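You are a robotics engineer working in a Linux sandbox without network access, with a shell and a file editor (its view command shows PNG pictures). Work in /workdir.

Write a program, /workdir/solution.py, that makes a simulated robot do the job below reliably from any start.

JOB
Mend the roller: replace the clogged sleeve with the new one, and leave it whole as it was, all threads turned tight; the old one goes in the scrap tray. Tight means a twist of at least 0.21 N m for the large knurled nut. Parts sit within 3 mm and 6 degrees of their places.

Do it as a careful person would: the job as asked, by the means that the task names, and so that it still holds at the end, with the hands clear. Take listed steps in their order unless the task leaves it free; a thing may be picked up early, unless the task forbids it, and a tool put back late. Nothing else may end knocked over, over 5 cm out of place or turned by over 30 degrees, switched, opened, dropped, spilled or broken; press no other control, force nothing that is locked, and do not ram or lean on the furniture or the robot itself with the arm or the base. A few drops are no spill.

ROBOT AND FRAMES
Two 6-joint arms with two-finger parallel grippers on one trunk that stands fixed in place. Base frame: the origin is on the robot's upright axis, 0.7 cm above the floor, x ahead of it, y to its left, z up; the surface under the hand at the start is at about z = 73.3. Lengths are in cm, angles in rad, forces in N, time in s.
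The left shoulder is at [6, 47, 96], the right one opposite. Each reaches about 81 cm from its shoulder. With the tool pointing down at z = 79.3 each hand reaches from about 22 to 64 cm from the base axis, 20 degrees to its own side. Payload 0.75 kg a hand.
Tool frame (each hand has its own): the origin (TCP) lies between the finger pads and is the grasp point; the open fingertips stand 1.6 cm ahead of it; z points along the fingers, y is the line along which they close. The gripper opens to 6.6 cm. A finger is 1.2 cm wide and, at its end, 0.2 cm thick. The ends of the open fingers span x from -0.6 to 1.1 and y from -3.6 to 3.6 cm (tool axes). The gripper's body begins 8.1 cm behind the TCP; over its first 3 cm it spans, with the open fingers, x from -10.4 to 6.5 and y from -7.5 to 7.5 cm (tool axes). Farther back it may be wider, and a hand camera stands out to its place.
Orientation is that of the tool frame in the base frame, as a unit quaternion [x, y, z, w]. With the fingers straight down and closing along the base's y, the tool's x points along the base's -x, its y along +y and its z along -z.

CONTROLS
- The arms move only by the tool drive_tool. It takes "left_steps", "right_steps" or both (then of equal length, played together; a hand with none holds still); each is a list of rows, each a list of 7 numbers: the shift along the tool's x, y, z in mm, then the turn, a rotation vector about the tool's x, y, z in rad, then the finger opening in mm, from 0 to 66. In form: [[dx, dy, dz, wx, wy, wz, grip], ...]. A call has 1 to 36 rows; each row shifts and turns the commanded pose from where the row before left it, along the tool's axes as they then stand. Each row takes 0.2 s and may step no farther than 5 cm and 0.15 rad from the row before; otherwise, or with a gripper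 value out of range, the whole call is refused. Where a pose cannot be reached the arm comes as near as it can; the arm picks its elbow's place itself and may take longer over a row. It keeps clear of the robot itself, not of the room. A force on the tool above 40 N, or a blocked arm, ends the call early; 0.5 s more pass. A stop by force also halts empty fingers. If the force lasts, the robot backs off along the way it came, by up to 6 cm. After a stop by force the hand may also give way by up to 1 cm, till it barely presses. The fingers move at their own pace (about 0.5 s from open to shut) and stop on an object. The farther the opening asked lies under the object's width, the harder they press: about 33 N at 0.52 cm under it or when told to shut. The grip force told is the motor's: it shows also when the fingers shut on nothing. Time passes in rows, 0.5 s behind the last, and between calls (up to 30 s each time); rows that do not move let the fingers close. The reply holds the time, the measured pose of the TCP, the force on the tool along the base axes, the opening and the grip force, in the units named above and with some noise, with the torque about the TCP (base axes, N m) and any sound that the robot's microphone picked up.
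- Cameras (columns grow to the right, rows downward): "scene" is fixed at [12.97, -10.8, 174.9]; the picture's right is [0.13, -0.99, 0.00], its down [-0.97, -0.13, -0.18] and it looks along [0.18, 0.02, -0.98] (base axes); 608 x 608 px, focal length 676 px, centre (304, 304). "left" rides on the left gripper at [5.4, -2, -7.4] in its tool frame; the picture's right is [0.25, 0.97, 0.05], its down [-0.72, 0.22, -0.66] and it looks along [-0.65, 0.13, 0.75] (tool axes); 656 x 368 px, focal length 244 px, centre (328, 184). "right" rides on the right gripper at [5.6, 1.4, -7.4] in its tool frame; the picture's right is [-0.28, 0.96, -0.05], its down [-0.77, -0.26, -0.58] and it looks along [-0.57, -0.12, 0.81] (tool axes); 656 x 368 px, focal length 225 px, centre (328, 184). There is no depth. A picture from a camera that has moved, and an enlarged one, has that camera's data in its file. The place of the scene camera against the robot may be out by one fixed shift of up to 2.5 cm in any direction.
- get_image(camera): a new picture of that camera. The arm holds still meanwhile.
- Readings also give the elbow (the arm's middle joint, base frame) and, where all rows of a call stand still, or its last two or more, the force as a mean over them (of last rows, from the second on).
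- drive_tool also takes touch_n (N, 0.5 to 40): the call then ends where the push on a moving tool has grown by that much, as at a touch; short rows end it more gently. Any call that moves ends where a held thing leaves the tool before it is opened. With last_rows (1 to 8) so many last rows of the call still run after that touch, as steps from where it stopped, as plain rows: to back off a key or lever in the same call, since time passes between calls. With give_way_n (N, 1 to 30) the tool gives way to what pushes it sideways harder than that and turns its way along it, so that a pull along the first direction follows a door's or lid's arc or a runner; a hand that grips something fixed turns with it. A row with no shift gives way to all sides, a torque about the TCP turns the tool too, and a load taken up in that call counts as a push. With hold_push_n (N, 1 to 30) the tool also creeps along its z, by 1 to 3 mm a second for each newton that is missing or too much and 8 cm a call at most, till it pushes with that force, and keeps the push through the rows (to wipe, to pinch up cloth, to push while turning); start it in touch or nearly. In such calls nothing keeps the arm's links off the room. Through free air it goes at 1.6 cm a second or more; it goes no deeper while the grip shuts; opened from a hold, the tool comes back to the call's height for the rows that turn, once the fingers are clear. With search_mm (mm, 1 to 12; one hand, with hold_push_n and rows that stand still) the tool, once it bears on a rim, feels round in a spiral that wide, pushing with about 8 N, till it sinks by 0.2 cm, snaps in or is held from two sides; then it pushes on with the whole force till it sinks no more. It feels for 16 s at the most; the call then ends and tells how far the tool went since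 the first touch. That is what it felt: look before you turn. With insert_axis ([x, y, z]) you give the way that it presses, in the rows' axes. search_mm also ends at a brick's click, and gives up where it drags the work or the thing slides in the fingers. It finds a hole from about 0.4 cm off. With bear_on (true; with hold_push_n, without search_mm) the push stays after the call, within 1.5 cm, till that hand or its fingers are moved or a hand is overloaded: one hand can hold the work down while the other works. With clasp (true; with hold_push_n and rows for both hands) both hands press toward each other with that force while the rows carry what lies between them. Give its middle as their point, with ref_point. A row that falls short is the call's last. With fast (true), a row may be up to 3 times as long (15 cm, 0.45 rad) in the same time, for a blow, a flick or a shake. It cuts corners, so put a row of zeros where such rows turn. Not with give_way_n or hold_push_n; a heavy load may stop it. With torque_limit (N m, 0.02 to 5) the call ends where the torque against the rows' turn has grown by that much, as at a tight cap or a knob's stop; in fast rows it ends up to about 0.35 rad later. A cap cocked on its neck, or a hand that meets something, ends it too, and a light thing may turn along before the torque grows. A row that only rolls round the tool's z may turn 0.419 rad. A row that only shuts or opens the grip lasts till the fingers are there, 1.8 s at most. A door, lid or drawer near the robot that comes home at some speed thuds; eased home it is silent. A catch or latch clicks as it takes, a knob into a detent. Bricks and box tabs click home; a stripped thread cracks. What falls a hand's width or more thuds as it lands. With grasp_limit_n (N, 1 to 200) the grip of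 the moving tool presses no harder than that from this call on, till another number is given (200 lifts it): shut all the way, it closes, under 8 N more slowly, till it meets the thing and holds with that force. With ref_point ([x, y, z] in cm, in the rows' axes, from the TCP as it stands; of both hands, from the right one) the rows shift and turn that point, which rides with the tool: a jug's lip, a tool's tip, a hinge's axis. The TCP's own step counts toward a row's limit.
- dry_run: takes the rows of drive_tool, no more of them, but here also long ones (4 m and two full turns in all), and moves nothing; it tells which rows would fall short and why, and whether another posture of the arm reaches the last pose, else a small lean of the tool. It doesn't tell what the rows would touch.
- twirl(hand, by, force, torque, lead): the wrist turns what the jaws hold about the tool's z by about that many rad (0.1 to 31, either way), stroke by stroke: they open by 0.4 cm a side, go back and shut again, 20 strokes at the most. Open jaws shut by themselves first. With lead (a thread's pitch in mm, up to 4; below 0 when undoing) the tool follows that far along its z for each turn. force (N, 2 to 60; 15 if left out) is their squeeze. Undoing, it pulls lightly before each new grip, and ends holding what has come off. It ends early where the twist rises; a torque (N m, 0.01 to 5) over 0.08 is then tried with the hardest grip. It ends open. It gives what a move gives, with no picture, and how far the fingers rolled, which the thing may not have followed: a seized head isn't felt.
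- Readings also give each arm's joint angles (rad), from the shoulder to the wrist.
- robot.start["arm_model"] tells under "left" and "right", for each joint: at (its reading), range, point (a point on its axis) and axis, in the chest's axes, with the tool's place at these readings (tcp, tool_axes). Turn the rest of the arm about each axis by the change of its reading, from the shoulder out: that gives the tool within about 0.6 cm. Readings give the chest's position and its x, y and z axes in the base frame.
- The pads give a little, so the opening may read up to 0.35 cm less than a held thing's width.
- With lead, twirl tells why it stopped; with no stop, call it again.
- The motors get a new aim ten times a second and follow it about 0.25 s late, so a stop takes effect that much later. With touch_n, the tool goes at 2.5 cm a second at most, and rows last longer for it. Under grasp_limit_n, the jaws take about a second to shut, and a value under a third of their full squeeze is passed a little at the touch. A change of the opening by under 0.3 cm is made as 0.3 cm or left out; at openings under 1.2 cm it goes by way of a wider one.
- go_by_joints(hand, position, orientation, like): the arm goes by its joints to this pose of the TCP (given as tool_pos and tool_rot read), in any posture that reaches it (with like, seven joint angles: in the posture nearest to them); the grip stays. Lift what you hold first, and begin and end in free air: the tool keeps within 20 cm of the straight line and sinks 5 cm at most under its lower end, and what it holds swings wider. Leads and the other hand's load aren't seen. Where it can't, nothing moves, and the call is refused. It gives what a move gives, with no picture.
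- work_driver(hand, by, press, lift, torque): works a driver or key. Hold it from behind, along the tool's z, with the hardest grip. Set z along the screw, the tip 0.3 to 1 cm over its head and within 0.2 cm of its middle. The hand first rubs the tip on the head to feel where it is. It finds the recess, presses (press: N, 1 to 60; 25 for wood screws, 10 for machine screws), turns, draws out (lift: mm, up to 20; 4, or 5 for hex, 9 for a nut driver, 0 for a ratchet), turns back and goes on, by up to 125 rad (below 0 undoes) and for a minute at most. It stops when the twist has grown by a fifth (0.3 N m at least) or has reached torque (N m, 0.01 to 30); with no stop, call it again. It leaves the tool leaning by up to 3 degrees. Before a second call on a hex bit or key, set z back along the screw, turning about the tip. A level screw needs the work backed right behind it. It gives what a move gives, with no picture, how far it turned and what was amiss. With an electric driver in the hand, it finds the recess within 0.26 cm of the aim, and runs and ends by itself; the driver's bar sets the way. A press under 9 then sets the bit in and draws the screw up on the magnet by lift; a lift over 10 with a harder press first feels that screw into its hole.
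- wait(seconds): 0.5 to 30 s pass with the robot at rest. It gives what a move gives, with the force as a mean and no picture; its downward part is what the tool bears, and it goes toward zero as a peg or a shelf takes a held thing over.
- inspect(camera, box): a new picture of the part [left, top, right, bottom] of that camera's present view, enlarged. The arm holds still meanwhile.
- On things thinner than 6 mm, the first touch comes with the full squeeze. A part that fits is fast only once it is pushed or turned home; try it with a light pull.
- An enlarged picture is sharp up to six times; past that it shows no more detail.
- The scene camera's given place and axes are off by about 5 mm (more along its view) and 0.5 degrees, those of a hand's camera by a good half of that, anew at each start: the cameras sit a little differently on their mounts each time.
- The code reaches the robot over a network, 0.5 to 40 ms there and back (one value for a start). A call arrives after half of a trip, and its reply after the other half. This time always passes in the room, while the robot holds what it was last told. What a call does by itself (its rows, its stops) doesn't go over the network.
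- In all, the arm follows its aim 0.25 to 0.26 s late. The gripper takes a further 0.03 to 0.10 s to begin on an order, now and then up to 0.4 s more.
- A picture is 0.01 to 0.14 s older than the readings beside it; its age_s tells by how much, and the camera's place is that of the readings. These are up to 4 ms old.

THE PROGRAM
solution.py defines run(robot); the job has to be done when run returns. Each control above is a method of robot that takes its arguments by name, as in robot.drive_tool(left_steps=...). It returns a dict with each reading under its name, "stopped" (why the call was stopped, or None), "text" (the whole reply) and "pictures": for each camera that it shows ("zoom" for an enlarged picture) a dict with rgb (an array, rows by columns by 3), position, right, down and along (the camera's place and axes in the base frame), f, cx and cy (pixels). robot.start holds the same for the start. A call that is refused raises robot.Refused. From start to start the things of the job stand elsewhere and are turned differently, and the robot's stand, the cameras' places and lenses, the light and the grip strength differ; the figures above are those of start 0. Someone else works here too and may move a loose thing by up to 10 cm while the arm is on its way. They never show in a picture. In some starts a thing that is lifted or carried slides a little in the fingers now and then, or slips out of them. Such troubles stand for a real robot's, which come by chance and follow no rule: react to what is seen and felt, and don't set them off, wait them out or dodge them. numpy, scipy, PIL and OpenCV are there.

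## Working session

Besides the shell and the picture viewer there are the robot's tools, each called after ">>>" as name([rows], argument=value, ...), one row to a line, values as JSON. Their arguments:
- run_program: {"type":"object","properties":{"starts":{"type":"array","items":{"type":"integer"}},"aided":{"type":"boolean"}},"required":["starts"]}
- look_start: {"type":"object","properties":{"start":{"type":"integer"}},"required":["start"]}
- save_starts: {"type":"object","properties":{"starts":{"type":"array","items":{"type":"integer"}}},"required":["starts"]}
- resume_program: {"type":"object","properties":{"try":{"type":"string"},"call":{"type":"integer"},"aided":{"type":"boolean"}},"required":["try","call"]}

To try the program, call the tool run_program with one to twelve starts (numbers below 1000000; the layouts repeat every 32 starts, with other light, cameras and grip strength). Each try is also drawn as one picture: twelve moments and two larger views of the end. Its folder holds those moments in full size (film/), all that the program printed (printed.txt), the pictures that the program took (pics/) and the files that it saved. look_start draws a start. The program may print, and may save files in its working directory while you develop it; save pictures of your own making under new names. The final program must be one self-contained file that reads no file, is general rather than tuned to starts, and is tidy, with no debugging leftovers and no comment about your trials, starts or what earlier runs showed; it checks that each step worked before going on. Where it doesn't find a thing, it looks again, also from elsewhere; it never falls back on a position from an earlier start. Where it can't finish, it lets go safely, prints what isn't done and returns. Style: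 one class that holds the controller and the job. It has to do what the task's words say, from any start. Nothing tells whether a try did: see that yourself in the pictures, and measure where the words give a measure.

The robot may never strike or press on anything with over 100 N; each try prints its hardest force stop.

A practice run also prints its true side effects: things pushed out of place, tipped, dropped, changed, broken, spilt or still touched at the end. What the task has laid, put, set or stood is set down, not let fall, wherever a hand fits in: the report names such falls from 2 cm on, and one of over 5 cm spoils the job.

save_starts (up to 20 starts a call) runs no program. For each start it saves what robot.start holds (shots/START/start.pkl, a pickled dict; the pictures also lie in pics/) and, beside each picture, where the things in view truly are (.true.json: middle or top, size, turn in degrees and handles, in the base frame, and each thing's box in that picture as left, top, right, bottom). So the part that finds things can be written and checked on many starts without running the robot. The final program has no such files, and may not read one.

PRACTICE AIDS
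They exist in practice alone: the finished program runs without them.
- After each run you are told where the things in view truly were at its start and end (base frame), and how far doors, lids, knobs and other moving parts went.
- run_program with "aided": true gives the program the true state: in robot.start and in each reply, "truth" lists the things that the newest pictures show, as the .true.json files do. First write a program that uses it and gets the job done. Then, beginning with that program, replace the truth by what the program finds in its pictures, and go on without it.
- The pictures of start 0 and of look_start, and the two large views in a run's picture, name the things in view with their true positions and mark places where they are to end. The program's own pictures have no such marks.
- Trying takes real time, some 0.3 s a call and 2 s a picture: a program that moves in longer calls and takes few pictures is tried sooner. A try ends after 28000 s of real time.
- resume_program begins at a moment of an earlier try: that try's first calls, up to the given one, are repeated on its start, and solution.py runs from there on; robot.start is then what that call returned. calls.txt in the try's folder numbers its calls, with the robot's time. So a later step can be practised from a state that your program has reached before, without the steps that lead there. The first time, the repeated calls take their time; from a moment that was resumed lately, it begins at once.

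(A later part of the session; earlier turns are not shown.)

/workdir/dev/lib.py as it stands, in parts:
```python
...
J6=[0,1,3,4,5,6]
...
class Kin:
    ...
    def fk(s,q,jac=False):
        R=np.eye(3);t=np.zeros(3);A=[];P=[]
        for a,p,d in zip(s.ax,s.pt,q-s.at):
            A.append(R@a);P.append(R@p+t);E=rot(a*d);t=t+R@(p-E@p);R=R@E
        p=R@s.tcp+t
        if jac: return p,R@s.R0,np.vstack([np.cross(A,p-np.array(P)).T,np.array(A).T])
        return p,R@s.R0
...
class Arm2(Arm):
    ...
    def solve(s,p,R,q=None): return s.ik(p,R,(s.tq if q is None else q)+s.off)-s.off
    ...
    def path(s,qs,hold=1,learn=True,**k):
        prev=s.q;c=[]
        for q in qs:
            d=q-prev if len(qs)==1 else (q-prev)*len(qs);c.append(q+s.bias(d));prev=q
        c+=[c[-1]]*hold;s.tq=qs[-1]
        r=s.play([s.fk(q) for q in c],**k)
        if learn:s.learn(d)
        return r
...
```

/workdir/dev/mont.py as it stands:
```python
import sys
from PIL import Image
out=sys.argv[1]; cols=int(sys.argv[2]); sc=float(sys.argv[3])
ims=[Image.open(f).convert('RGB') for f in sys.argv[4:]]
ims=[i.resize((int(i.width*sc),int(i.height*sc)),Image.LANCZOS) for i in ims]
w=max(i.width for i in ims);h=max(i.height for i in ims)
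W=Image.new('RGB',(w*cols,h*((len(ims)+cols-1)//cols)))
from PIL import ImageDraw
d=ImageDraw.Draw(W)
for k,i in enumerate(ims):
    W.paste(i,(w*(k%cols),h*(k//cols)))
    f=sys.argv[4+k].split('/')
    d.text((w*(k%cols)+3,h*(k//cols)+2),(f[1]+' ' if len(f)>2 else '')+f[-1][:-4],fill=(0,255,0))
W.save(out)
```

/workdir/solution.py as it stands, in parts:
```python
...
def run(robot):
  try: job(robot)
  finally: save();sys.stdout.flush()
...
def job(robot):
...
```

```bash
cd /workdir && cat > /tmp/a.py <<'EOF'
import sys;sys.path.insert(0,'dev')
from lib import *
st=pickle.load(open(f'shots/4/start.pkl','rb'))
K={h:Kin(st['arm_model'][h],np.array(st['chest position'])) for h in ('left','right')}
for runs,h in [(['009_start4'],'right'),(['009_start4'],'left'),(['009_start2'],'right'),(['009_start2'],'left'),(['009_start11'],'right'),(['009_start11'],'left'),(['017_start4','019_start4','020_start4'],'right')]:
    L=[l for r in runs for l in pickle.load(open(f'runs/{r}/log.pkl','rb')) if l.get('h')==h]
    q=np.array([np.array(l['d'][h+'_joint angles'])[J6] for l in L]);c=np.array([l['cq'] for l in L])
    tau=[]
    for l,x in zip(L,q):
        J=K[h].fk(x,True)[2];tau.append(J[:3].T@np.array(l['d'][h+'_wrist_force'])/100+J[3:].T@np.array(l['d'][h+'_torque']))
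    tau=np.array(tau);e=(c-q)*1000;d=np.diff(q,axis=0,prepend=q[:1])
    p=q[:,1]+q[:,2]
    G=np.c_[np.sin(q[:,1]+.196),np.sin(p),np.sin(p)*np.cos(q[:,4])+np.cos(p)*np.sin(q[:,4])*np.cos(q[:,3])]
    print(runs,h,len(L))
    for j in range(6):
        m=(abs(d[:,j])>.004)&(abs(e).max(1)<60)
        load={1:G@[1,.45,.1],2:G@[0,1,.2]}.get(j,np.ones(len(G)))
        A=np.c_[load,np.sign(d[:,j])]
        if j==1:A=np.c_[A,np.sign(d[:,j])*load]
        x=np.linalg.lstsq(A[m],e[m,j],rcond=None)[0]
        B=np.c_[tau[:,j],G] if j in(1,2,4) else tau[:,j:j+1]
        y=np.linalg.lstsq(B[m],e[m,j],rcond=None)[0]
        print('  ',j,m.sum(),x.round(1),'sd %.1f'%np.std(A[m]@x-e[m,j]),'  tau fit',y.round(1),'sd %.1f'%np.std(B[m]@y-e[m,j]))
EOF
python3 /tmp/a.py
```

```text
['009_start4'] right 141
   0 37 [-1.4  1.4] sd 4.2   tau fit [-5.6] sd 4.1
   1 59 [-4.4  3.4  6.6] sd 4.1   tau fit [ -3.3   3.6   1.4 -10.5] sd 7.4
   2 68 [-8.2  8.9] sd 5.5   tau fit [ -3.6  20.1 -12.3  -0.6] sd 6.1
   3 47 [-5.3 -2.6] sd 11.6   tau fit [-13.3] sd 11.8
   4 73 [3.6 5.2] sd 4.7   tau fit [  1.8 -16.5   9.7 -10.3] sd 5.3
   5 48 [1.8 3.1] sd 9.9   tau fit [-39.9] sd 9.4
['009_start4'] left 141
   0 39 [8.8 2.6] sd 6.0   tau fit [-8.3] sd 6.2
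   1 60 [5.3 3.7 5.5] sd 3.6   tau fit [-2.8 15.5  2.8  1.3] sd 7.1
   2 66 [-14.7   8.4] sd 5.4   tau fit [ -2.9  11.  -18.2  11.4] sd 6.3
   3 32 [-16.5  -0.2] sd 8.9   tau fit [-17.8] sd 8.1
   4 73 [4.9 2.7] sd 4.0   tau fit [  0.   -4.2   7.6 -15.5] sd 3.9
   5 45 [5.3 5.9] sd 7.5   tau fit [-46.5] sd 7.7
['009_start2'] right 141
   0 35 [4.  1.8] sd 5.0   tau fit [-4.4] sd 5.1
   1 72 [-2.9  5.7  3.9] sd 4.0   tau fit [-3.3 15.4 -4.  -3.6] sd 6.7
   2 83 [-6.9  9.4] sd 4.7   tau fit [ -3.4  11.9 -10.2   3.2] sd 5.6
   3 41 [-16.5   0.7] sd 7.9   tau fit [-23.6] sd 8.4
   4 85 [-0.2  3.7] sd 4.3   tau fit [  1.  -11.2   5.4 -17.8] sd 4.5
   5 55 [8.5 4.4] sd 7.0   tau fit [-62.1] sd 6.6
['009_start2'] left 141
   0 33 [4.5 1.5] sd 3.7   tau fit [-2.2] sd 3.8
   1 45 [-5.   7.9  0.3] sd 3.6   tau fit [-1.8  9.4 -3.9  0.3] sd 7.7
   2 53 [-1.3  8.4] sd 6.3   tau fit [-3.5 28.3 -8.   0.7] sd 5.2
   3 32 [-9.3  1.9] sd 8.9   tau fit [-2.2] sd 9.1
   4 57 [-3.8  3.4] sd 4.2   tau fit [  1.3 -18.5   2.4  -6.3] sd 3.8
   5 42 [1.  7.2] sd 6.9   tau fit [-66.5] sd 6.5
['009_start11'] right 141
   0 39 [8.1 1.7] sd 6.0   tau fit [-7.3] sd 5.7
   1 65 [0.1 3.  7.4] sd 4.5   tau fit [-1.8 21.4 -4.7  1.6] sd 8.0
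   2 78 [-12.   11.6] sd 6.7   tau fit [ -4.2  10.4 -12.7  -7.1] sd 8.1
   3 40 [-18.   -2.7] sd 11.4   tau fit [-40.9] sd 11.7
   4 82 [5.1 4.1] sd 4.4   tau fit [ 1.1 -3.7  7.  -6.3] sd 5.6
   5 47 [12.7  3.4] sd 9.8   tau fit [-47.7] sd 9.7
['009_start11'] left 141
   0 35 [7.9 3.9] sd 4.2   tau fit [-3.5] sd 5.3
   1 49 [-4.4  9.3 -0.3] sd 3.8   tau fit [-3.  17.  -6.1  3.3] sd 7.9
   2 56 [-3.1  7.8] sd 6.8   tau fit [-2.9 22.3 -9.6  6.2] sd 6.7
   3 34 [-13.4   2.4] sd 8.6   tau fit [-7.2] sd 8.6
   4 60 [-3.7  3.6] sd 5.6   tau fit [  0.8 -19.3   3.3 -10.9] sd 5.2
   5 43 [5.6 5. ] sd 7.7   tau fit [-46.3] sd 7.8
['017_start4', '019_start4', '020_start4'] right 380
   0 40 [-0.7  3.5] sd 2.6   tau fit [-6.3] sd 3.8
   1 134 [-19.2   9.2   1.4] sd 6.7   tau fit [ -4.2 -10.  -13.7   3.9] sd 9.5
   2 268 [-10.    7.1] sd 5.6   tau fit [ -2.6   6.6 -13.8   1.2] sd 5.6
   3 55 [ 3.1 -1.6] sd 4.8   tau fit [-4.2] sd 4.9
   4 297 [-1.5  1.5] sd 4.8   tau fit [ 1.1 -6.8  3.5 -7.5] sd 4.7
   5 43 [-2.3 -1. ] sd 5.8   tau fit [-16.3] sd 5.8
```

```bash
mkdir -p /workdir/src && cd /workdir && cat > src/00_head.py <<'EOF'
"""Replace the clogged sleeve of a paint roller with the new one. Lengths in cm, angles in rad."""
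from itertools import combinations, product
from types import SimpleNamespace

import cv2
import numpy as np
from scipy.optimize import least_squares
from scipy.spatial.transform import Rotation

UP = np.array([0.0, 0.0, 1.0])
JOINTS = [0, 1, 3, 4, 5, 6]


def turn(vector):
    return Rotation.from_rotvec(vector).as_matrix()


def turn_vector(matrix):
    return Rotation.from_matrix(matrix).as_rotvec()


def about(axis, angle):
    """Rotation matrices about one coordinate axis, for one angle or many."""
    i, j = (axis + 1) % 3, (axis + 2) % 3
    matrix = np.zeros(np.shape(angle) + (3, 3))
    matrix[..., axis, axis] = 1
    matrix[..., i, i] = matrix[..., j, j] = np.cos(angle)
    matrix[..., j, i] = np.sin(angle)
    matrix[..., i, j] = -matrix[..., j, i]
    return matrix


def attitude(heading, lean=0.0, roll=0.0):
    """Tool axes with the fingers pointing down and swung out by lean toward heading."""
    return about(2, heading) @ about(1, np.pi - np.asarray(lean)) @ about(2, roll)


def length(vector):
    return np.linalg.norm(vector, axis=-1)


def unit(vector):
    return vector / np.maximum(length(vector), 1e-9)[..., None]


def wrap(angle):
    return (angle + np.pi) % (2 * np.pi) - np.pi


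def project(view, points):
    local = (points - view.place) @ view.axes
    return view.centre + view.focal * local[..., :2] / np.maximum(local[..., 2:], 1e-3)


def rays(view, pixels):
    flat = (pixels - view.centre) / view.focal
    return np.concatenate([flat, np.ones_like(flat[..., :1])], -1) @ view.axes.T


def ground(view, pixels, height):
    """Where the pixels' rays meet a level plane."""
    ray = rays(view, pixels)
    return view.place + ray * ((height - view.place[2]) / np.minimum(ray[..., 2], -1e-3))[..., None]


EOF
cat > src/10_arm.py <<'EOF'
class RollerMender:
    """Controller of both arms and the repair job."""

    def __init__(self, robot):
        self.robot = robot
        self.arms = [self.make_arm(name) for name in ("left", "right")]
        self.read(robot.start)
        for arm in self.arms:
            self.read_mount(arm, robot.start["pictures"][arm.name])
        self.table = 73.8

    # ------------------------------------------------------------------ kinematics

    def make_arm(self, name):
        model = self.robot.start["arm_model"][name]
        point = np.array(model["point"])
        hand = np.sign(model["axis"][0][2])
        upper = point[3] - point[1]
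        outward = np.cross(model["axis"][1], UP)
        return SimpleNamespace(
            name=name, sign=np.array([hand, 1, 1, hand, 1, hand]), side=-hand,
            shoulder=point[1] + self.robot.start["chest position"],
            upper=length(upper), fore=length(point[5] - point[3]), tool=length(model["tcp"] - point[5]),
            crook=np.arctan2(upper @ outward, upper[2]) - model["at"][1],
            limits=np.array(model["range"])[JOINTS], offset=np.zeros(6), mount_error=np.zeros(6),
            lag=np.zeros((2, 6)), opening=66.0, load=None)

    @staticmethod
    def forward(arm, q):
        """TCP position and tool axes for joint angles (one set or many)."""
        waist = about(2, q[..., 0])
        fore = waist @ about(1, q[..., 1] + q[..., 2])
        axes = fore @ about(2, q[..., 3]) @ about(1, q[..., 4]) @ about(2, q[..., 5])
        upper = waist @ about(1, q[..., 1] + arm.crook)
        return arm.shoulder + arm.upper * upper[..., 2] + arm.fore * fore[..., 2] + arm.tool * axes[..., 2], axes

    @staticmethod
    def inverse(arm, position, axes):
        """Joint angles with the elbow up; a pose out of reach gives a straight elbow."""
        wrist = position - arm.tool * axes[..., 2] - arm.shoulder
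        waist = np.arctan2(wrist[..., 1], wrist[..., 0])
        cosine = (length(wrist) ** 2 - arm.upper ** 2 - arm.fore ** 2) / (2 * arm.upper * arm.fore)
        bend = np.arccos(np.clip(cosine, -1, 1))
        rise = np.arctan2(length(wrist[..., :2]), wrist[..., 2])
        rise -= np.arctan2(arm.fore * np.sin(bend), arm.upper + arm.fore * np.cos(bend))
        rest = about(1, -rise - bend) @ about(2, -waist) @ axes
        twist = wrap(2 * np.arctan2(rest[..., 1, 2], rest[..., 0, 2])) / 2
        rest = about(2, -twist) @ rest
        return np.stack([waist, rise - arm.crook, bend + arm.crook, twist,
                         np.arctan2(rest[..., 0, 2], rest[..., 2, 2]),
                         np.arctan2(rest[..., 1, 0], rest[..., 1, 1])], -1)

    @staticmethod
    def heading(arm, point):
        return np.arctan2(point[..., 1] - arm.shoulder[1], point[..., 0] - arm.shoulder[0])

    def pose(self, arm):
        """The true pose of the tool: the motors' readings plus the calibrated joint offsets."""
        return self.forward(arm, arm.q + arm.offset)

    def read(self, reply):
        for arm in self.arms:
            arm.q = np.array(reply[arm.name + "_joint angles"])[JOINTS] * arm.sign
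            arm.force = np.array(reply[arm.name + "_wrist_force"])
            arm.torque = np.array(reply[arm.name + "_torque"])
            arm.width = reply[arm.name + "_gripper_width"]
            arm.squeeze = reply[arm.name + "_finger_force"]
        return reply

    def read_mount(self, arm, picture):
        position, axes = self.forward(arm, arm.q)
        camera = np.array([picture["right"], picture["down"], picture["along"]]).T
        arm.mount = np.r_[axes.T @ (picture["position"] - position), turn_vector(axes.T @ camera)]

    def hop(self, arm, q):
        """Go to true joint angles by the joints."""
        motors = q - arm.offset
        position, axes = self.forward(arm, motors)
        self.read(self.robot.go_by_joints(
            hand=arm.name, position=position.tolist(), orientation=Rotation.from_matrix(axes).as_quat().tolist(),
            like=np.insert(motors * arm.sign, 2, 0.0).tolist()))
        arm.sent, arm.aim = (position, axes), q

EOF
cat > dev/rec.py <<'EOF'
import sys,pickle,time,traceback,numpy as np
np.set_printoptions(precision=2,suppress=True,linewidth=200)
class Rec:
    """wraps the robot, logs calls"""
    def __init__(s,robot):
        s._r=robot;s.start=robot.start;s.Refused=robot.Refused;s.log=[('start',{},robot.start)];s.truth={};s.note(robot.start)
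    def note(s,d):
        if 't' in d:s.t=d['t']
        for t in d.get('truth') or []:
            n=t['name']
            if n=='blue end disc' and t['tilt']<20 and 78.5<t['centre'][2]<82.5: n='lower disc'
            s.truth[n]=dict(t,at=len(s.log))
    def __getattr__(s,n):
        f=getattr(s._r,n)
        def g(**k):
            d=f(**k);s.log.append((n,k,d));s.note(d)
            ex=[l for l in d['text'].split('\n') if not l.startswith(('t:','left_','right_','chest','stops so far')) and 'joints allow' not in l]
            if ex and n not in('get_image','inspect'):print('      !',len(s.log)-1,d.get('t'),' | '.join(ex)[:260])
            return d
        return g
    def save(s):
        out=[]
        for i,(n,k,d) in enumerate(s.log):
            d=dict(d)
            if i and d.get('pictures'): d['pictures']={c:{a:b for a,b in p.items() if a!='rgb'} for c,p in d['pictures'].items()}
            out.append((n,k,d))
        pickle.dump(out,open('log.pkl','wb'))
def harness(robot,job):
    so=sys.stdout;sys.stdout=open('out.txt','w',buffering=1);r=Rec(robot);t=time.time()
    try: job(r)
    except Exception: traceback.print_exc(file=sys.stdout);print('CRASH',file=so)
    finally: print('real %.0f s cpu %.0f'%(time.time()-t,time.process_time()));r.save();sys.stdout=so
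def load(run):
    import glob,cv2
    d=glob.glob(f'/workdir/runs/{run}')[0]
    L=pickle.load(open(d+'/log.pkl','rb'))
    F=sorted([f for f in glob.glob(d+'/pics/*.png') if not f.split('/')[-1].startswith('000')],key=lambda f:int(f.split('/')[-1].split('_')[0]))
    P=[p for n,k,r in L[1:] for p in (r.get('pictures') or {}).values()]
    for p,f in zip(P[::-1],F[::-1]): p['rgb']=cv2.imread(f)[...,::-1].copy();p['file']=f
    return L
EOF
cat > /tmp/a.py <<'EOF'
import pickle,types
exec(open('src/00_head.py').read()+open('src/10_arm.py').read())
np.set_printoptions(precision=3,suppress=True,linewidth=200)
for s in (0,5,9):
    st=pickle.load(open(f'shots/{s}/start.pkl','rb'));m=RollerMender(types.SimpleNamespace(start=st))
    for a in m.arms:
        p,R=m.pose(a);print(p-st[a.name+'_tool_pos'],turn_vector(R.T@Rotation.from_quat(st[a.name+'_tool_rot']).as_matrix()),m.inverse(a,p,R)-a.q,a.upper,a.fore,a.tool,a.crook)
M=[]
for s in range(32):
    st=pickle.load(open(f'shots/{s}/start.pkl','rb'));m=RollerMender(types.SimpleNamespace(start=st))
    print(s,*[(a.mount,st['pictures'][a.name]['f'],st['pictures'][a.name]['rgb'].shape[:2],st[a.name+'_tool_pos']) for a in m.arms])
EOF
python3 /tmp/a.py | sed 's/array//g; s/  */ /g'
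```

```text
[-0.014 -0.003 -0.009] [ 0.001 -0.002 -0. ] [ 0. -0. -0. 0. 0. 0.] 30.586428362919396 29.998389956796014 19.975627649713537 0.19590894410384824
[-0.031 0.006 0.061] [0.001 0. 0.002] [ 0. 0. -0. 0. 0. -0.] 30.587353595889923 29.9960964127001 19.974688983811486 0.19584943542116004
[ 0.003 -0.036 0.014] [-0.001 0. 0.001] [-0. -0. 0. -0. -0. -0.] 30.586575486641195 29.99739988732357 19.97393050954168 0.19615765741706523
[-0.035 -0.036 -0.027] [ 0. -0.001 0.001] [-0. 0. -0. -0. 0. -0.] 30.586971082472356 29.99897831593603 19.973437360654774 0.19591896362258307
[ 0.002 -0.019 0.004] [ 0. -0.001 -0.001] [ 0. 0. -0. -0. 0. 0.] 30.58071287592884 30.002086594102085 19.976070684696726 0.19590009068701536
[0.018 0.028 0.008] [-0.001 -0.001 0.001] [ 0. 0. -0. 0. 0. 0.] 30.587673988062576 30.001126645511164 19.974688983811486 0.19607707159383816
0 (([ 5.54 , -1.98 , -7.505, -0.577, -0.516, 1.238]), 243.9, (368, 656), [27.21, 10.1, 105.36]) (([ 5.67 , 1.418, -7.451, -0.48 , -0.541, 1.807]), 225.3, (368, 656), [35.4, -22.18, 105.41])
1 (([ 5.382, -1.388, -7.15 , -0.658, -0.431, 1.314]), 195.2, (368, 656), [31.77, 15.57, 106.2]) (([ 5.641, 1.657, -7.407, -0.402, -0.51 , 1.821]), 199.1, (368, 656), [27.91, -7.13, 106.12])
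2 (([ 4.778, -1.725, -7.201, -0.503, -0.37 , 1.377]), 224.2, (368, 656), [31.74, 15.62, 106.34]) (([ 5.196, 1.095, -7.091, -0.418, -0.629, 1.713]), 220.7, (368, 656), [26.41, -11.71, 106.35])
3 (([ 4.998, -1.888, -7.255, -0.513, -0.441, 1.303]), 239.6, (368, 656), [30.65, 17.96, 112.25]) (([ 5.184, 1.384, -7.449, -0.419, -0.573, 1.802]), 209.7, (368, 656), [26.33, -12.11, 112.23])
4 (([ 5.255, -1.758, -7.447, -0.548, -0.385, 1.216]), 234.3, (368, 656), [28.83, 2.22, 106.45]) (([ 4.902, 0.954, -7.146, -0.444, -0.604, 1.773]), 242.6, (368, 656), [32.77, -25.89, 106.76])
5 (([ 5.089, -1.52 , -7.237, -0.548, -0.349, 1.311]), 240.8, (368, 656), [28.32, 21.39, 111.53]) (([ 5.372, 1.098, -7.456, -0.433, -0.52 , 1.676]), 195.2, (368, 656), [30.01, -46.94, 115.54])
6 (([ 4.803, -0.693, -7.2 , -0.552, -0.431, 1.278]), 226.2, (368, 656), [26.4, 11.99, 111.5]) (([ 5.168, 1.854, -7.35 , -0.444, -0.521, 1.703]), 242.6, (368, 656), [26.93, -10.56, 111.49])
7 (([ 5.037, -1.372, -7.419, -0.515, -0.38 , 1.207]), 241.1, (368, 656), [28.27, 5.83, 105.96]) (([ 5.116, 1.528, -7.422, -0.446, -0.694, 1.752]), 235.5, (368, 656), [30.02, -18.66, 109.14])
8 (([ 4.981, -0.854, -7.421, -0.51 , -0.363, 1.366]), 243.5, (368, 656), [26.09, 12.76, 107.66]) (([ 5.486, 1.85 , -7.462, -0.359, -0.544, 1.682]), 232.6, (368, 656), [26.67, -11.28, 107.55])
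9 (([ 5.732, -1.509, -7.521, -0.505, -0.437, 1.364]), 196.5, (368, 656), [28.21, 6.19, 106.07]) (([ 4.825, 1.208, -6.983, -0.45 , -0.503, 1.811]), 198.3, (368, 656), [29.26, -19.99, 111.97])
10 (([ 5.554, -1.146, -7.361, -0.527, -0.38 , 1.153]), 237.4, (368, 656), [28.44, 21.3, 113.17]) (([ 5.644, 1.135, -7.2 , -0.368, -0.611, 1.757]), 237.3, (368, 656), [27.58, -8.45, 113.0])
11 (([ 5.37 , -1.813, -7.047, -0.52 , -0.369, 1.153]), 195.2, (368, 656), [26.5, 11.79, 111.99]) (([ 4.72 , 1.854, -7.515, -0.414, -0.517, 1.76 ]), 221.9, (368, 656), [27.43, -8.92, 111.92])
12 (([ 5.731, -0.977, -7.399, -0.627, -0.369, 1.327]), 195.1, (368, 656), [28.28, 6.3, 105.27]) (([ 5.55 , 1. , -7.584, -0.457, -0.458, 1.769]), 238.9, (368, 656), [33.36, -25.21, 105.43])
13 (([ 5.724, -0.938, -7.449, -0.576, -0.39 , 1.251]), 200.4, (368, 656), [26.25, 12.42, 112.33]) (([ 4.82 , 1.061, -7.248, -0.491, -0.666, 1.735]), 204.9, (368, 656), [27.73, -8.12, 112.3])
14 (([ 5.815, -1.155, -7.489, -0.517, -0.417, 1.173]), 195.5, (368, 656), [31.24, 16.74, 112.24]) (([ 5.142, 1.878, -7.586, -0.39 , -0.526, 1.87 ]), 231.7, (368, 656), [28.27, -5.83, 112.1])
15 (([ 5.693, -1.647, -7.39 , -0.575, -0.481, 1.245]), 238.0, (368, 656), [26.15, 12.49, 112.9]) (([ 5.214, 1.919, -7.315, -0.466, -0.48 , 1.863]), 209.2, (368, 656), [30.59, -17.75, 112.86])
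16 (([ 4.996, -0.826, -7.183, -0.656, -0.391, 1.294]), 209.5, (368, 656), [27.49, 22.36, 116.75]) (([ 5.467, 1.992, -7.545, -0.408, -0.573, 1.795]), 239.9, (368, 656), [29.99, -46.93, 115.51])
17 (([ 5.443, -1.656, -7.144, -0.558, -0.439, 1.265]), 231.9, (368, 656), [31.17, 16.99, 112.3]) (([ 4.364, 1.499, -7.001, -0.339, -0.573, 1.709]), 239.1, (368, 656), [27.92, -7.32, 112.22])
18 (([ 5.474, -1.743, -7.374, -0.583, -0.461, 1.338]), 198.3, (368, 656), [26.54, 11.64, 111.81]) (([ 5.451, 1.29 , -7.457, -0.494, -0.615, 1.815]), 199.7, (368, 656), [26.96, -10.5, 106.02])
19 (([ 4.972, -0.95 , -7.311, -0.586, -0.42 , 1.223]), 218.3, (368, 656), [31.16, 16.92, 113.33]) (([ 5.832, 1.135, -7.488, -0.417, -0.511, 1.866]), 202.4, (368, 656), [28.09, -6.7, 113.33])
20 (([ 5.314, -1.653, -7.19 , -0.555, -0.441, 1.186]), 236.4, (368, 656), [26.14, 12.48, 112.95]) (([ 5.011, 1.45 , -7.364, -0.45 , -0.615, 1.718]), 209.2, (368, 656), [25.66, -13.47, 112.97])
21 (([ 5.338, -1.154, -7.167, -0.461, -0.435, 1.311]), 235.2, (368, 656), [32.44, 14.09, 105.06]) (([ 5.394, 0.888, -7.379, -0.439, -0.588, 1.813]), 236.6, (368, 656), [26.28, -12.02, 109.53])
22 (([ 5.128, -1.54 , -7.415, -0.544, -0.472, 1.339]), 246.3, (368, 656), [34.72, 23.44, 105.33]) (([ 5.22 , 1.365, -7.167, -0.369, -0.606, 1.749]), 226.7, (368, 656), [28.15, -6.0, 105.19])
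23 (([ 4.979, -1.673, -7.24 , -0.558, -0.475, 1.177]), 233.1, (368, 656), [26.26, 12.41, 112.03]) (([ 5.019, 1.165, -7.42 , -0.542, -0.574, 1.806]), 217.7, (368, 656), [27.94, -7.06, 111.93])
24 (([ 4.613, -1.418, -6.998, -0.467, -0.401, 1.25 ]), 202.4, (368, 656), [28.41, 21.31, 112.94]) (([ 4.521, 1.799, -7.128, -0.517, -0.596, 1.847]), 195.3, (368, 656), [28.47, -5.0, 112.8])
25 (([ 5.108, -0.778, -7.047, -0.57 , -0.436, 1.252]), 242.7, (368, 656), [26.22, 12.5, 111.78]) (([ 5.653, 1.045, -7.384, -0.446, -0.616, 1.796]), 220.4, (368, 656), [27.31, -9.41, 111.72])
26 (([ 5.753, -1.254, -7.293, -0.477, -0.364, 1.334]), 198.6, (368, 656), [27.47, 9.23, 111.66]) (([ 5.304, 1.916, -7.487, -0.49 , -0.653, 1.796]), 196.9, (368, 656), [30.9, -17.25, 114.78])
27 (([ 5.13 , -1.677, -7.048, -0.546, -0.476, 1.163]), 244.1, (368, 656), [32.02, 15.09, 105.85]) (([ 5.416, 1.578, -7.565, -0.421, -0.515, 1.735]), 221.8, (368, 656), [27.04, -10.24, 105.83])
28 (([ 5.465, -1.227, -7.417, -0.531, -0.479, 1.202]), 244.1, (368, 656), [26.68, 11.36, 114.54]) (([ 5.134, 0.851, -7.032, -0.465, -0.573, 1.782]), 236.8, (368, 656), [27.65, -8.26, 111.6])
29 (([ 4.906, -1.576, -7.481, -0.481, -0.348, 1.261]), 199.7, (368, 656), [30.99, 17.19, 105.95]) (([ 5.257, 1.68 , -7.04 , -0.459, -0.685, 1.764]), 207.9, (368, 656), [27.83, -7.82, 105.78])
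30 (([ 4.899, -1.703, -7.185, -0.48 , -0.426, 1.251]), 215.8, (368, 656), [25.96, 12.92, 112.23]) (([ 4.85 , 1.049, -6.952, -0.524, -0.648, 1.728]), 224.9, (368, 656), [27.49, -8.8, 112.18])
31 (([ 5.262, -1.444, -7.035, -0.462, -0.439, 1.249]), 213.5, (368, 656), [25.96, 12.97, 114.53]) (([ 5.354, 1.331, -7.03 , -0.471, -0.616, 1.742]), 247.4, (368, 656), [27.02, -10.32, 111.98])
```

```bash
cd /workdir && python3 - <<'EOF'
s=open('src/10_arm.py').read()
s=s.replace('''        for arm in self.arms:
            self.read_mount(arm, robot.start["pictures"][arm.name])
''','')
s=s.replace('''        return SimpleNamespace(
            name=name,''','''        arm = SimpleNamespace(
            name=name,''').replace('''opening=66.0, load=None)
''','''opening=66.0, load=None)
        position, axes = self.forward(arm, np.array(model["at"])[JOINTS] * arm.sign)
        place, camera = self.camera_pose(self.robot.start["pictures"][name])
        arm.mount = axes.T @ (place - position), axes.T @ camera
        return arm
''')
s=s.replace('''            arm.q = np.array(reply[arm.name + "_joint angles"])[JOINTS] * arm.sign
''','''            q = np.array(reply[arm.name + "_joint angles"])[JOINTS] * arm.sign
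            near = self.forward(arm, q + 1e-4 * np.eye(7, 6))[0]
            slopes = (near[:6] - near[6]).T / 1e-4
            miss = reply[arm.name + "_tool_pos"] - near[6]  # the position is told more finely than the angles
            arm.q = q + slopes.T @ np.linalg.solve(slopes @ slopes.T + 9 * np.eye(3), miss)
''')
i=s.index('    def read_mount');j=s.index('    def hop')
s=s[:i]+s[j:]
open('src/10_arm.py','w').write(s)
EOF
cat > src/30_camera.py <<'EOF'
    # ------------------------------------------------------------------ cameras

    @staticmethod
    def camera_pose(picture):
        axes = np.array([picture["right"], picture["down"], picture["along"]]).T
        return np.array(picture["position"], float), Rotation.from_matrix(axes).as_matrix()

    def snap(self, arm, box=None):
        """Take a picture with a hand's camera, enlarged if a box is given."""
        if box is None:
            reply = self.robot.get_image(camera=arm.name)
        else:
            reply = self.robot.inspect(camera=arm.name, box=[float(edge) for edge in box])
        return self.make_view(arm, next(iter(reply["pictures"].values())))

    def make_view(self, arm, picture):
        place, camera = self.camera_pose(picture)
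        axes = camera @ arm.mount[1].T
        view = SimpleNamespace(
            arm=arm, q=self.inverse(arm, place - axes @ arm.mount[0], axes), width=arm.width,
            rgb=np.ascontiguousarray(picture["rgb"], np.uint8), focal=picture["f"],
            centre=np.array([picture["cx"], picture["cy"]]) - 0.5)
        self.locate_views([view])
        return view

    def locate_views(self, views):
        """Give the views their true camera poses according to the present calibration."""
        for arm in self.arms:
            own = [view for view in views if view.arm is arm]
            if own:
                camera = turn(arm.mount_error[3:]) @ arm.mount[1]
                poses = self.forward(arm, np.array([view.q for view in own]) + arm.offset)
                for view, position, axes in zip(own, *poses):
                    view.tool = position, axes
                    view.place = position + axes @ (arm.mount[0] + arm.mount_error[:3])
                    view.axes = axes @ camera

EOF
cat > /tmp/a.py <<'EOF'
import pickle,types,glob
exec(''.join(open(f).read() for f in sorted(glob.glob('src/*.py'))))
np.set_printoptions(precision=2,suppress=True,linewidth=200)
st=pickle.load(open(f'shots/0/start.pkl','rb'));m=RollerMender(types.SimpleNamespace(start=st))
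S=[(30,-20,107,0,0,0),(38,-20,105,.9,.45,1.0),(26,-8,105,-1.0,.5,-1.0),(30,0,105,0,.1,1.4),(38,-4,107,-.4,.75,2.6),(42,-8,105,0,.3,0),(47,-18,105,0,.1,-1.2),(40,-12,107,.5,.7,-2.6)]
for a in m.arms:
    for x,y,z,az,lean,roll in S:
        p=np.array([x,-y*a.side,z]);q=m.inverse(a,p,attitude(m.heading(a,p)-az*a.side,lean,-roll*a.side))
        v=m.make_view(a,st['pictures'][a.name]);v.q=q;m.locate_views([v])
        print(q,ground(v,np.array([328,110.]),74))
EOF
python3 /tmp/a.py
```

```text
[-0.84  0.01  1.53  0.    1.6  -0.  ] [39.07 10.82 74.  ]
[-0.52  0.04  1.62 -0.41  1.28  0.16] [50.6  -3.52 74.  ]
[-1.3   0.12  1.53  0.48  1.32 -0.29] [52.75 -7.81 74.  ]
[-1.1   0.59  0.73  0.    1.72 -1.4 ] [42.82  1.36 74.  ]
[-1.06  0.19  1.47  0.47  0.86  2.96] [53.73  2.03 74.  ]
[-0.82  0.41  1.07  0.    1.37 -0.  ] [59.64 -9.72 74.  ]
[-0.62  0.46  0.96  0.    1.62  1.2 ] [47.16  4.14 74.  ]
[-0.64  0.07  1.6  -0.51  0.94 -2.83] [36.39 -2.91 74.  ]
[0.84 0.01 1.53 0.   1.6  0.  ] [ 34.85 -14.51  74.  ]
[ 0.52  0.04  1.62  0.41  1.28 -0.16] [44.59  0.18 74.  ]
[ 1.3   0.12  1.53 -0.48  1.32  0.29] [47.77  1.6  74.  ]
[1.1  0.59 0.73 0.   1.72 1.4 ] [37.91  0.84 74.  ]
[ 1.06  0.19  1.47 -0.47  0.86 -2.96] [57.68  2.38 74.  ]
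[0.83 0.41 1.07 0.   1.37 0.  ] [54.17  5.12 74.  ]
[ 0.62  0.46  0.96  0.    1.62 -1.2 ] [47.82 -9.61 74.  ]
[0.64 0.08 1.6  0.51 0.94 2.83] [40.5   6.78 74.  ]
```

```bash
cd /workdir && cat > src/40_survey.py <<'EOF'
    # ------------------------------------------------------------------ survey and calibration

    def rest_pose(self, arm):
        return self.inverse(arm, arm.shoulder + [24, 4 * arm.side, 18], attitude(0.0))

    def survey(self):
        """Picture the bench from many postures of each arm."""
        stations = [(30, 22, 0.0, 0.0, 0.0), (31, 20, 0.9, 0.45, 1.0), (23, 10, -1.0, 0.45, -1.5),
                    (27, 0, 0.0, 0.1, 1.4), (30, 8, -0.4, 0.7, 2.5), (34, 10, 0.0, 0.2, -0.6),
                    (44, 22, 0.0, 0.1, -1.5), (40, 14, 0.5, 0.7, -2.5)]
        views = []
        for arm in self.arms:
            self.hop(arm, self.rest_pose(arm))
        for arm in self.arms:
            for x, y, swing, lean, roll in stations:
                position = np.array([x, y * arm.side, self.table + 32])
                axes = attitude(self.heading(arm, position) - swing * arm.side, lean, -roll * arm.side)
                self.hop(arm, self.inverse(arm, position, axes))
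                views.append(self.snap(arm))
            self.hop(arm, self.rest_pose(arm))
        return views

EOF
cat > dev/build.sh <<'EOF'
cd /workdir; cat src/*.py > solution.py
if [ -n "$1" ]; then printf "\nimport sys;sys.path.insert(0,'/workdir/dev')\nfrom rec import *\ndef run(robot): harness(robot,job)\n" >> solution.py; cat $1 >> solution.py; fi
EOF
cat > dev/j1.py <<'EOF'
def job(r):
    m=RollerMender(r);V=m.survey()
    print([(n[:2],d.get('t')) for n,k,d in r.log])
    for v in V: print(v.q,ground(v,np.array([328,110.]),74))
EOF
sh dev/build.sh dev/j1.py
```

```text
(no output)
```

>>> run_program(starts=[0,1], aided=true)

```text
start 0: the program ran to its end; ended at 46 s after 36 calls; force stops 0; side effects: none; picture: runs/021_start0/film.png
truly, at the start (base frame, cm): new sleeve middle [39.5, -22.4, 79.1], turned -85.0 degrees; blue end disc middle [37.2, -2.4, 88.6], turned -86.0 degrees; steel bush middle [37.2, -2.4, 90.2], turned -86.0 degrees; large knurled nut middle [37.2, -2.4, 92.0], turned 149.0 degrees; black tip cap middle [37.2, -2.4, 94.1], turned -86.0 degrees; clogged sleeve middle [37.2, -2.4, 83.9], turned -86.0 degrees; scrap top [26.4, -21.8, 74.7], turned 86.0 degrees; paint roller frame middle [36.7, 5.1, 84.1], turned -86.0 degrees; scrap tray middle [26.4, -21.8, 75.5], turned 86.0 degrees; roller job board middle [34.2, -5.0, 73.8], turned -93.0 degrees; roller leaflet middle [68.9, -6.6, 86.6], turned -79.0 degrees
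truly, at the end (base frame, cm): blue end disc middle [37.2, -2.4, 79.1], turned -86.0 degrees; new sleeve middle [39.5, -22.4, 79.1], turned -85.0 degrees; blue end disc middle [37.2, -2.4, 88.6], turned -86.0 degrees; steel bush middle [37.2, -2.4, 90.2], turned -86.0 degrees; large knurled nut middle [37.2, -2.4, 92.0], turned 149.0 degrees; black tip cap middle [37.2, -2.4, 94.1], turned -86.0 degrees; clogged sleeve middle [37.2, -2.4, 83.9], turned -86.0 degrees; scrap top [26.4, -21.8, 74.7], turned 86.0 degrees

start 1: the program ran to its end; ended at 48 s after 36 calls; force stops 0; side effects: none; picture: runs/021_start1/film.png
truly, at the start (base frame, cm): blue end disc middle [46.5, 6.9, 79.6], turned -41.0 degrees; new sleeve middle [46.9, 20.6, 79.5], turned 96.0 degrees; blue end disc middle [46.5, 6.9, 89.3], turned -41.0 degrees; steel bush middle [46.5, 6.9, 91.0], turned -41.0 degrees; large knurled nut middle [46.5, 6.9, 92.7], turned -1.0 degrees; black tip cap middle [46.5, 6.9, 94.9], turned -41.0 degrees; clogged sleeve middle [46.5, 6.9, 84.5], turned -41.0 degrees; scrap top [47.6, -16.7, 75.0], turned 130.0 degrees; paint roller frame middle [40.7, 12.0, 84.7], turned -41.0 degrees; roller job board middle [42.2, 2.4, 74.2], turned -50.0 degrees; scrap tray middle [47.6, -16.7, 75.8], turned 130.0 degrees; roller leaflet middle [67.5, 23.3, 87.0], turned -48.0 degrees
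truly, at the end (base frame, cm): blue end disc middle [46.5, 6.9, 79.6], turned -41.0 degrees; new sleeve middle [46.9, 20.6, 79.5], turned 96.0 degrees; blue end disc middle [46.5, 6.9, 89.3], turned -41.0 degrees; steel bush middle [46.5, 6.9, 91.0], turned -41.0 degrees; large knurled nut middle [46.5, 6.9, 92.7], turned -1.0 degrees; black tip cap middle [46.5, 6.9, 94.9], turned -41.0 degrees; clogged sleeve middle [46.5, 6.9, 84.5], turned -41.0 degrees; scrap top [47.6, -16.7, 75.0], turned 130.0 degrees
```

```bash
cd /workdir && cat runs/021_start0/out.txt; python3 dev/mont.py dev/m.png 3 .9 $(ls runs/021_start0/pics/*.png | grep -v 000_)
```

```text
[('st', 0.0), ('go', 2.1), ('go', 3.8), ('go', 5.6), ('ge', None), ('go', 6.8), ('ge', None), ('go', 8.4), ('ge', None), ('go', 10.3), ('ge', None), ('go', 14.3), ('ge', None), ('go', 16.8), ('ge', None), ('go', 18.2), ('ge', None), ('go', 22.1), ('ge', None), ('go', 25.0), ('go', 26.8), ('ge', None), ('go', 28.0), ('ge', None), ('go', 29.7), ('ge', None), ('go', 31.6), ('ge', None), ('go', 35.5), ('ge', None), ('go', 38.0), ('ge', None), ('go', 39.4), ('ge', None), ('go', 43.4), ('ge', None), ('go', 46.3)]
[-0.8  -0.04  1.64  0.    1.56  0.  ] [38.   14.81 74.  ]
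[-0.62 -0.1   1.78 -0.41  1.3   0.18] [39.54 -3.55 74.  ]
[-1.34  0.03  1.63  0.42  1.35  0.23] [37.32 -4.61 74.  ]
[-1.16  0.54  0.84  0.    1.7  -1.39] [39.21  1.24 74.  ]
[-1.16 -0.02  1.79  0.46  0.84  3.02] [43.76  7.14 74.  ]
[-0.93  0.23  1.32  0.    1.42  0.61] [38.25 -7.28 74.  ]
[-0.58  0.27  1.25  0.    1.55  1.49] [40.31  9.97 74.  ]
[-0.6   0.06  1.7  -0.53  0.9  -2.88] [36.42  0.02 74.  ]
[ 0.8  -0.04  1.64  0.    1.56 -0.  ] [ 33.83 -18.08  74.  ]
[ 0.62 -0.1   1.79  0.4   1.3  -0.18] [34.37 -0.39 74.  ]
[ 1.34  0.03  1.63 -0.42  1.35 -0.23] [36.88 -1.31 74.  ]
[ 1.15  0.54  0.83 -0.    1.7   1.39] [34.27  0.43 74.  ]
[ 1.16 -0.01  1.78 -0.46  0.84 -3.02] [46.35 -2.67 74.  ]
[ 0.93  0.23  1.31 -0.    1.42 -0.61] [37.22  1.38 74.  ]
[ 0.58  0.27  1.25 -0.    1.54 -1.49] [ 42.51 -15.1   74.  ]
[0.6  0.06 1.69 0.53 0.91 2.89] [40.32  3.02 74.  ]
real 29 s cpu 1
```

View /workdir/dev/m.png

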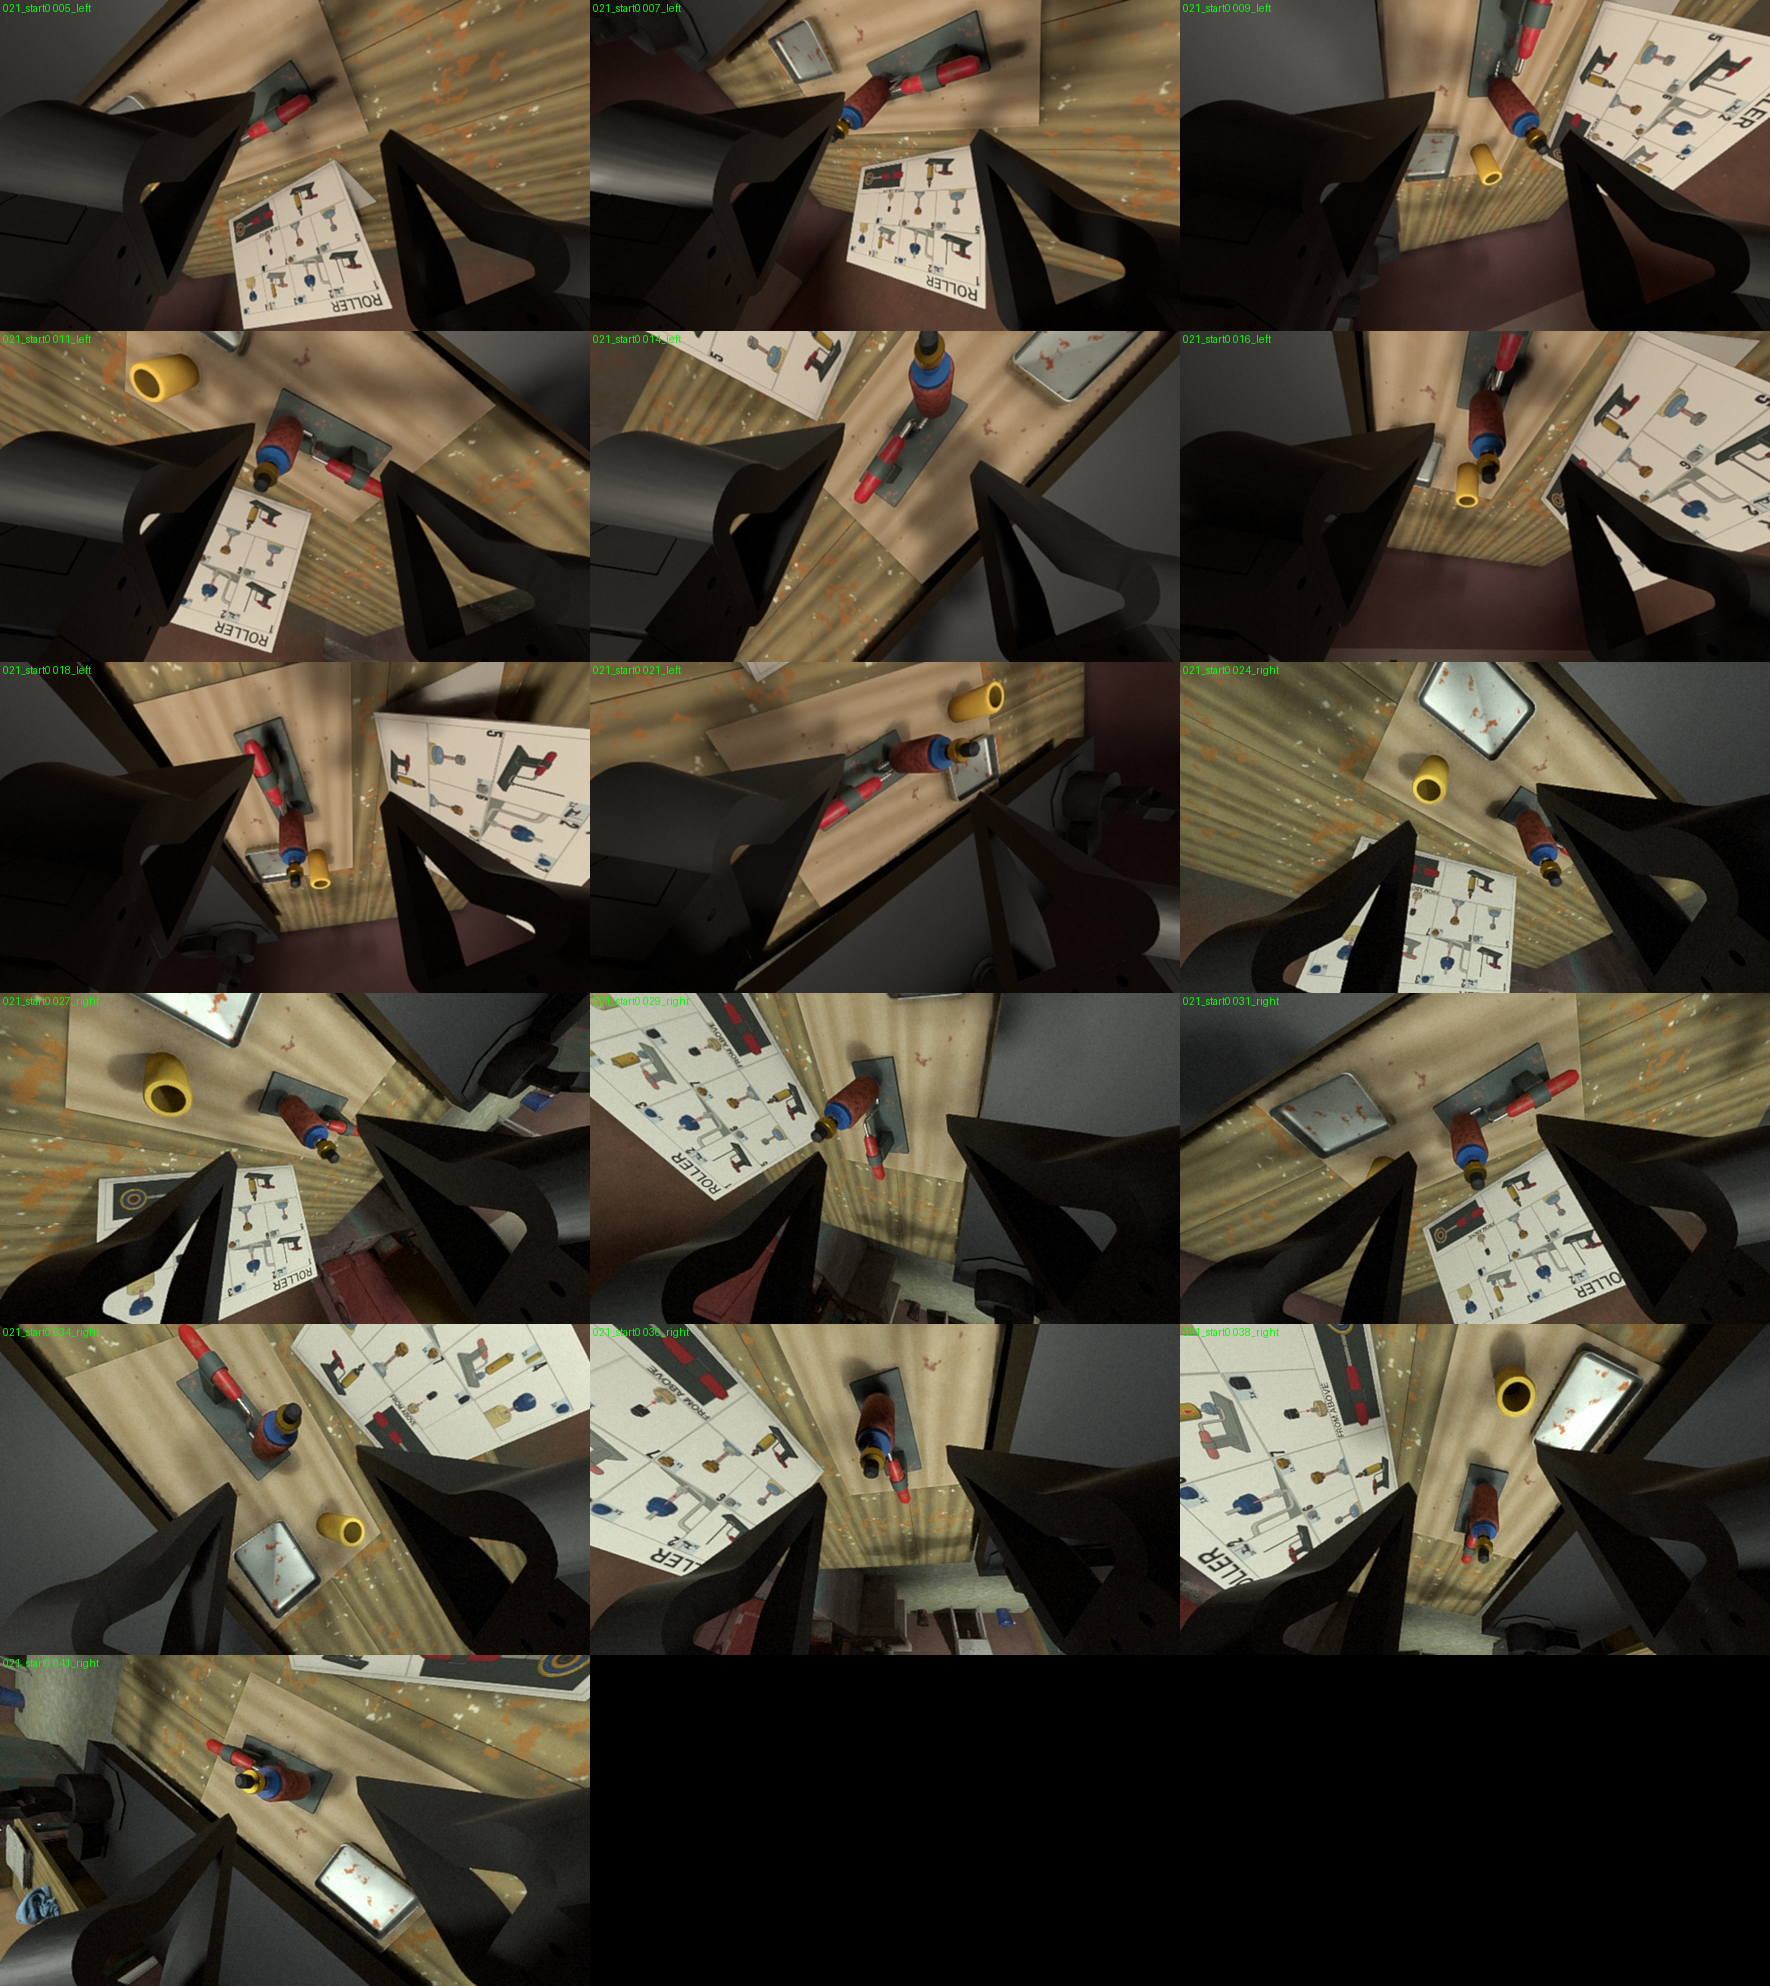

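```bash
cd /workdir && sed -i 's/(30, 8, -0.4, 0.7, 2.5)/(28, 8, -0.4, 0.7, 2.3)/; s/(40, 14, 0.5, 0.7, -2.5)/(40, 16, 0.5, 0.7, -2.4)/' src/40_survey.py && sh dev/build.sh dev/j1.py
```

```text
(no output)
```

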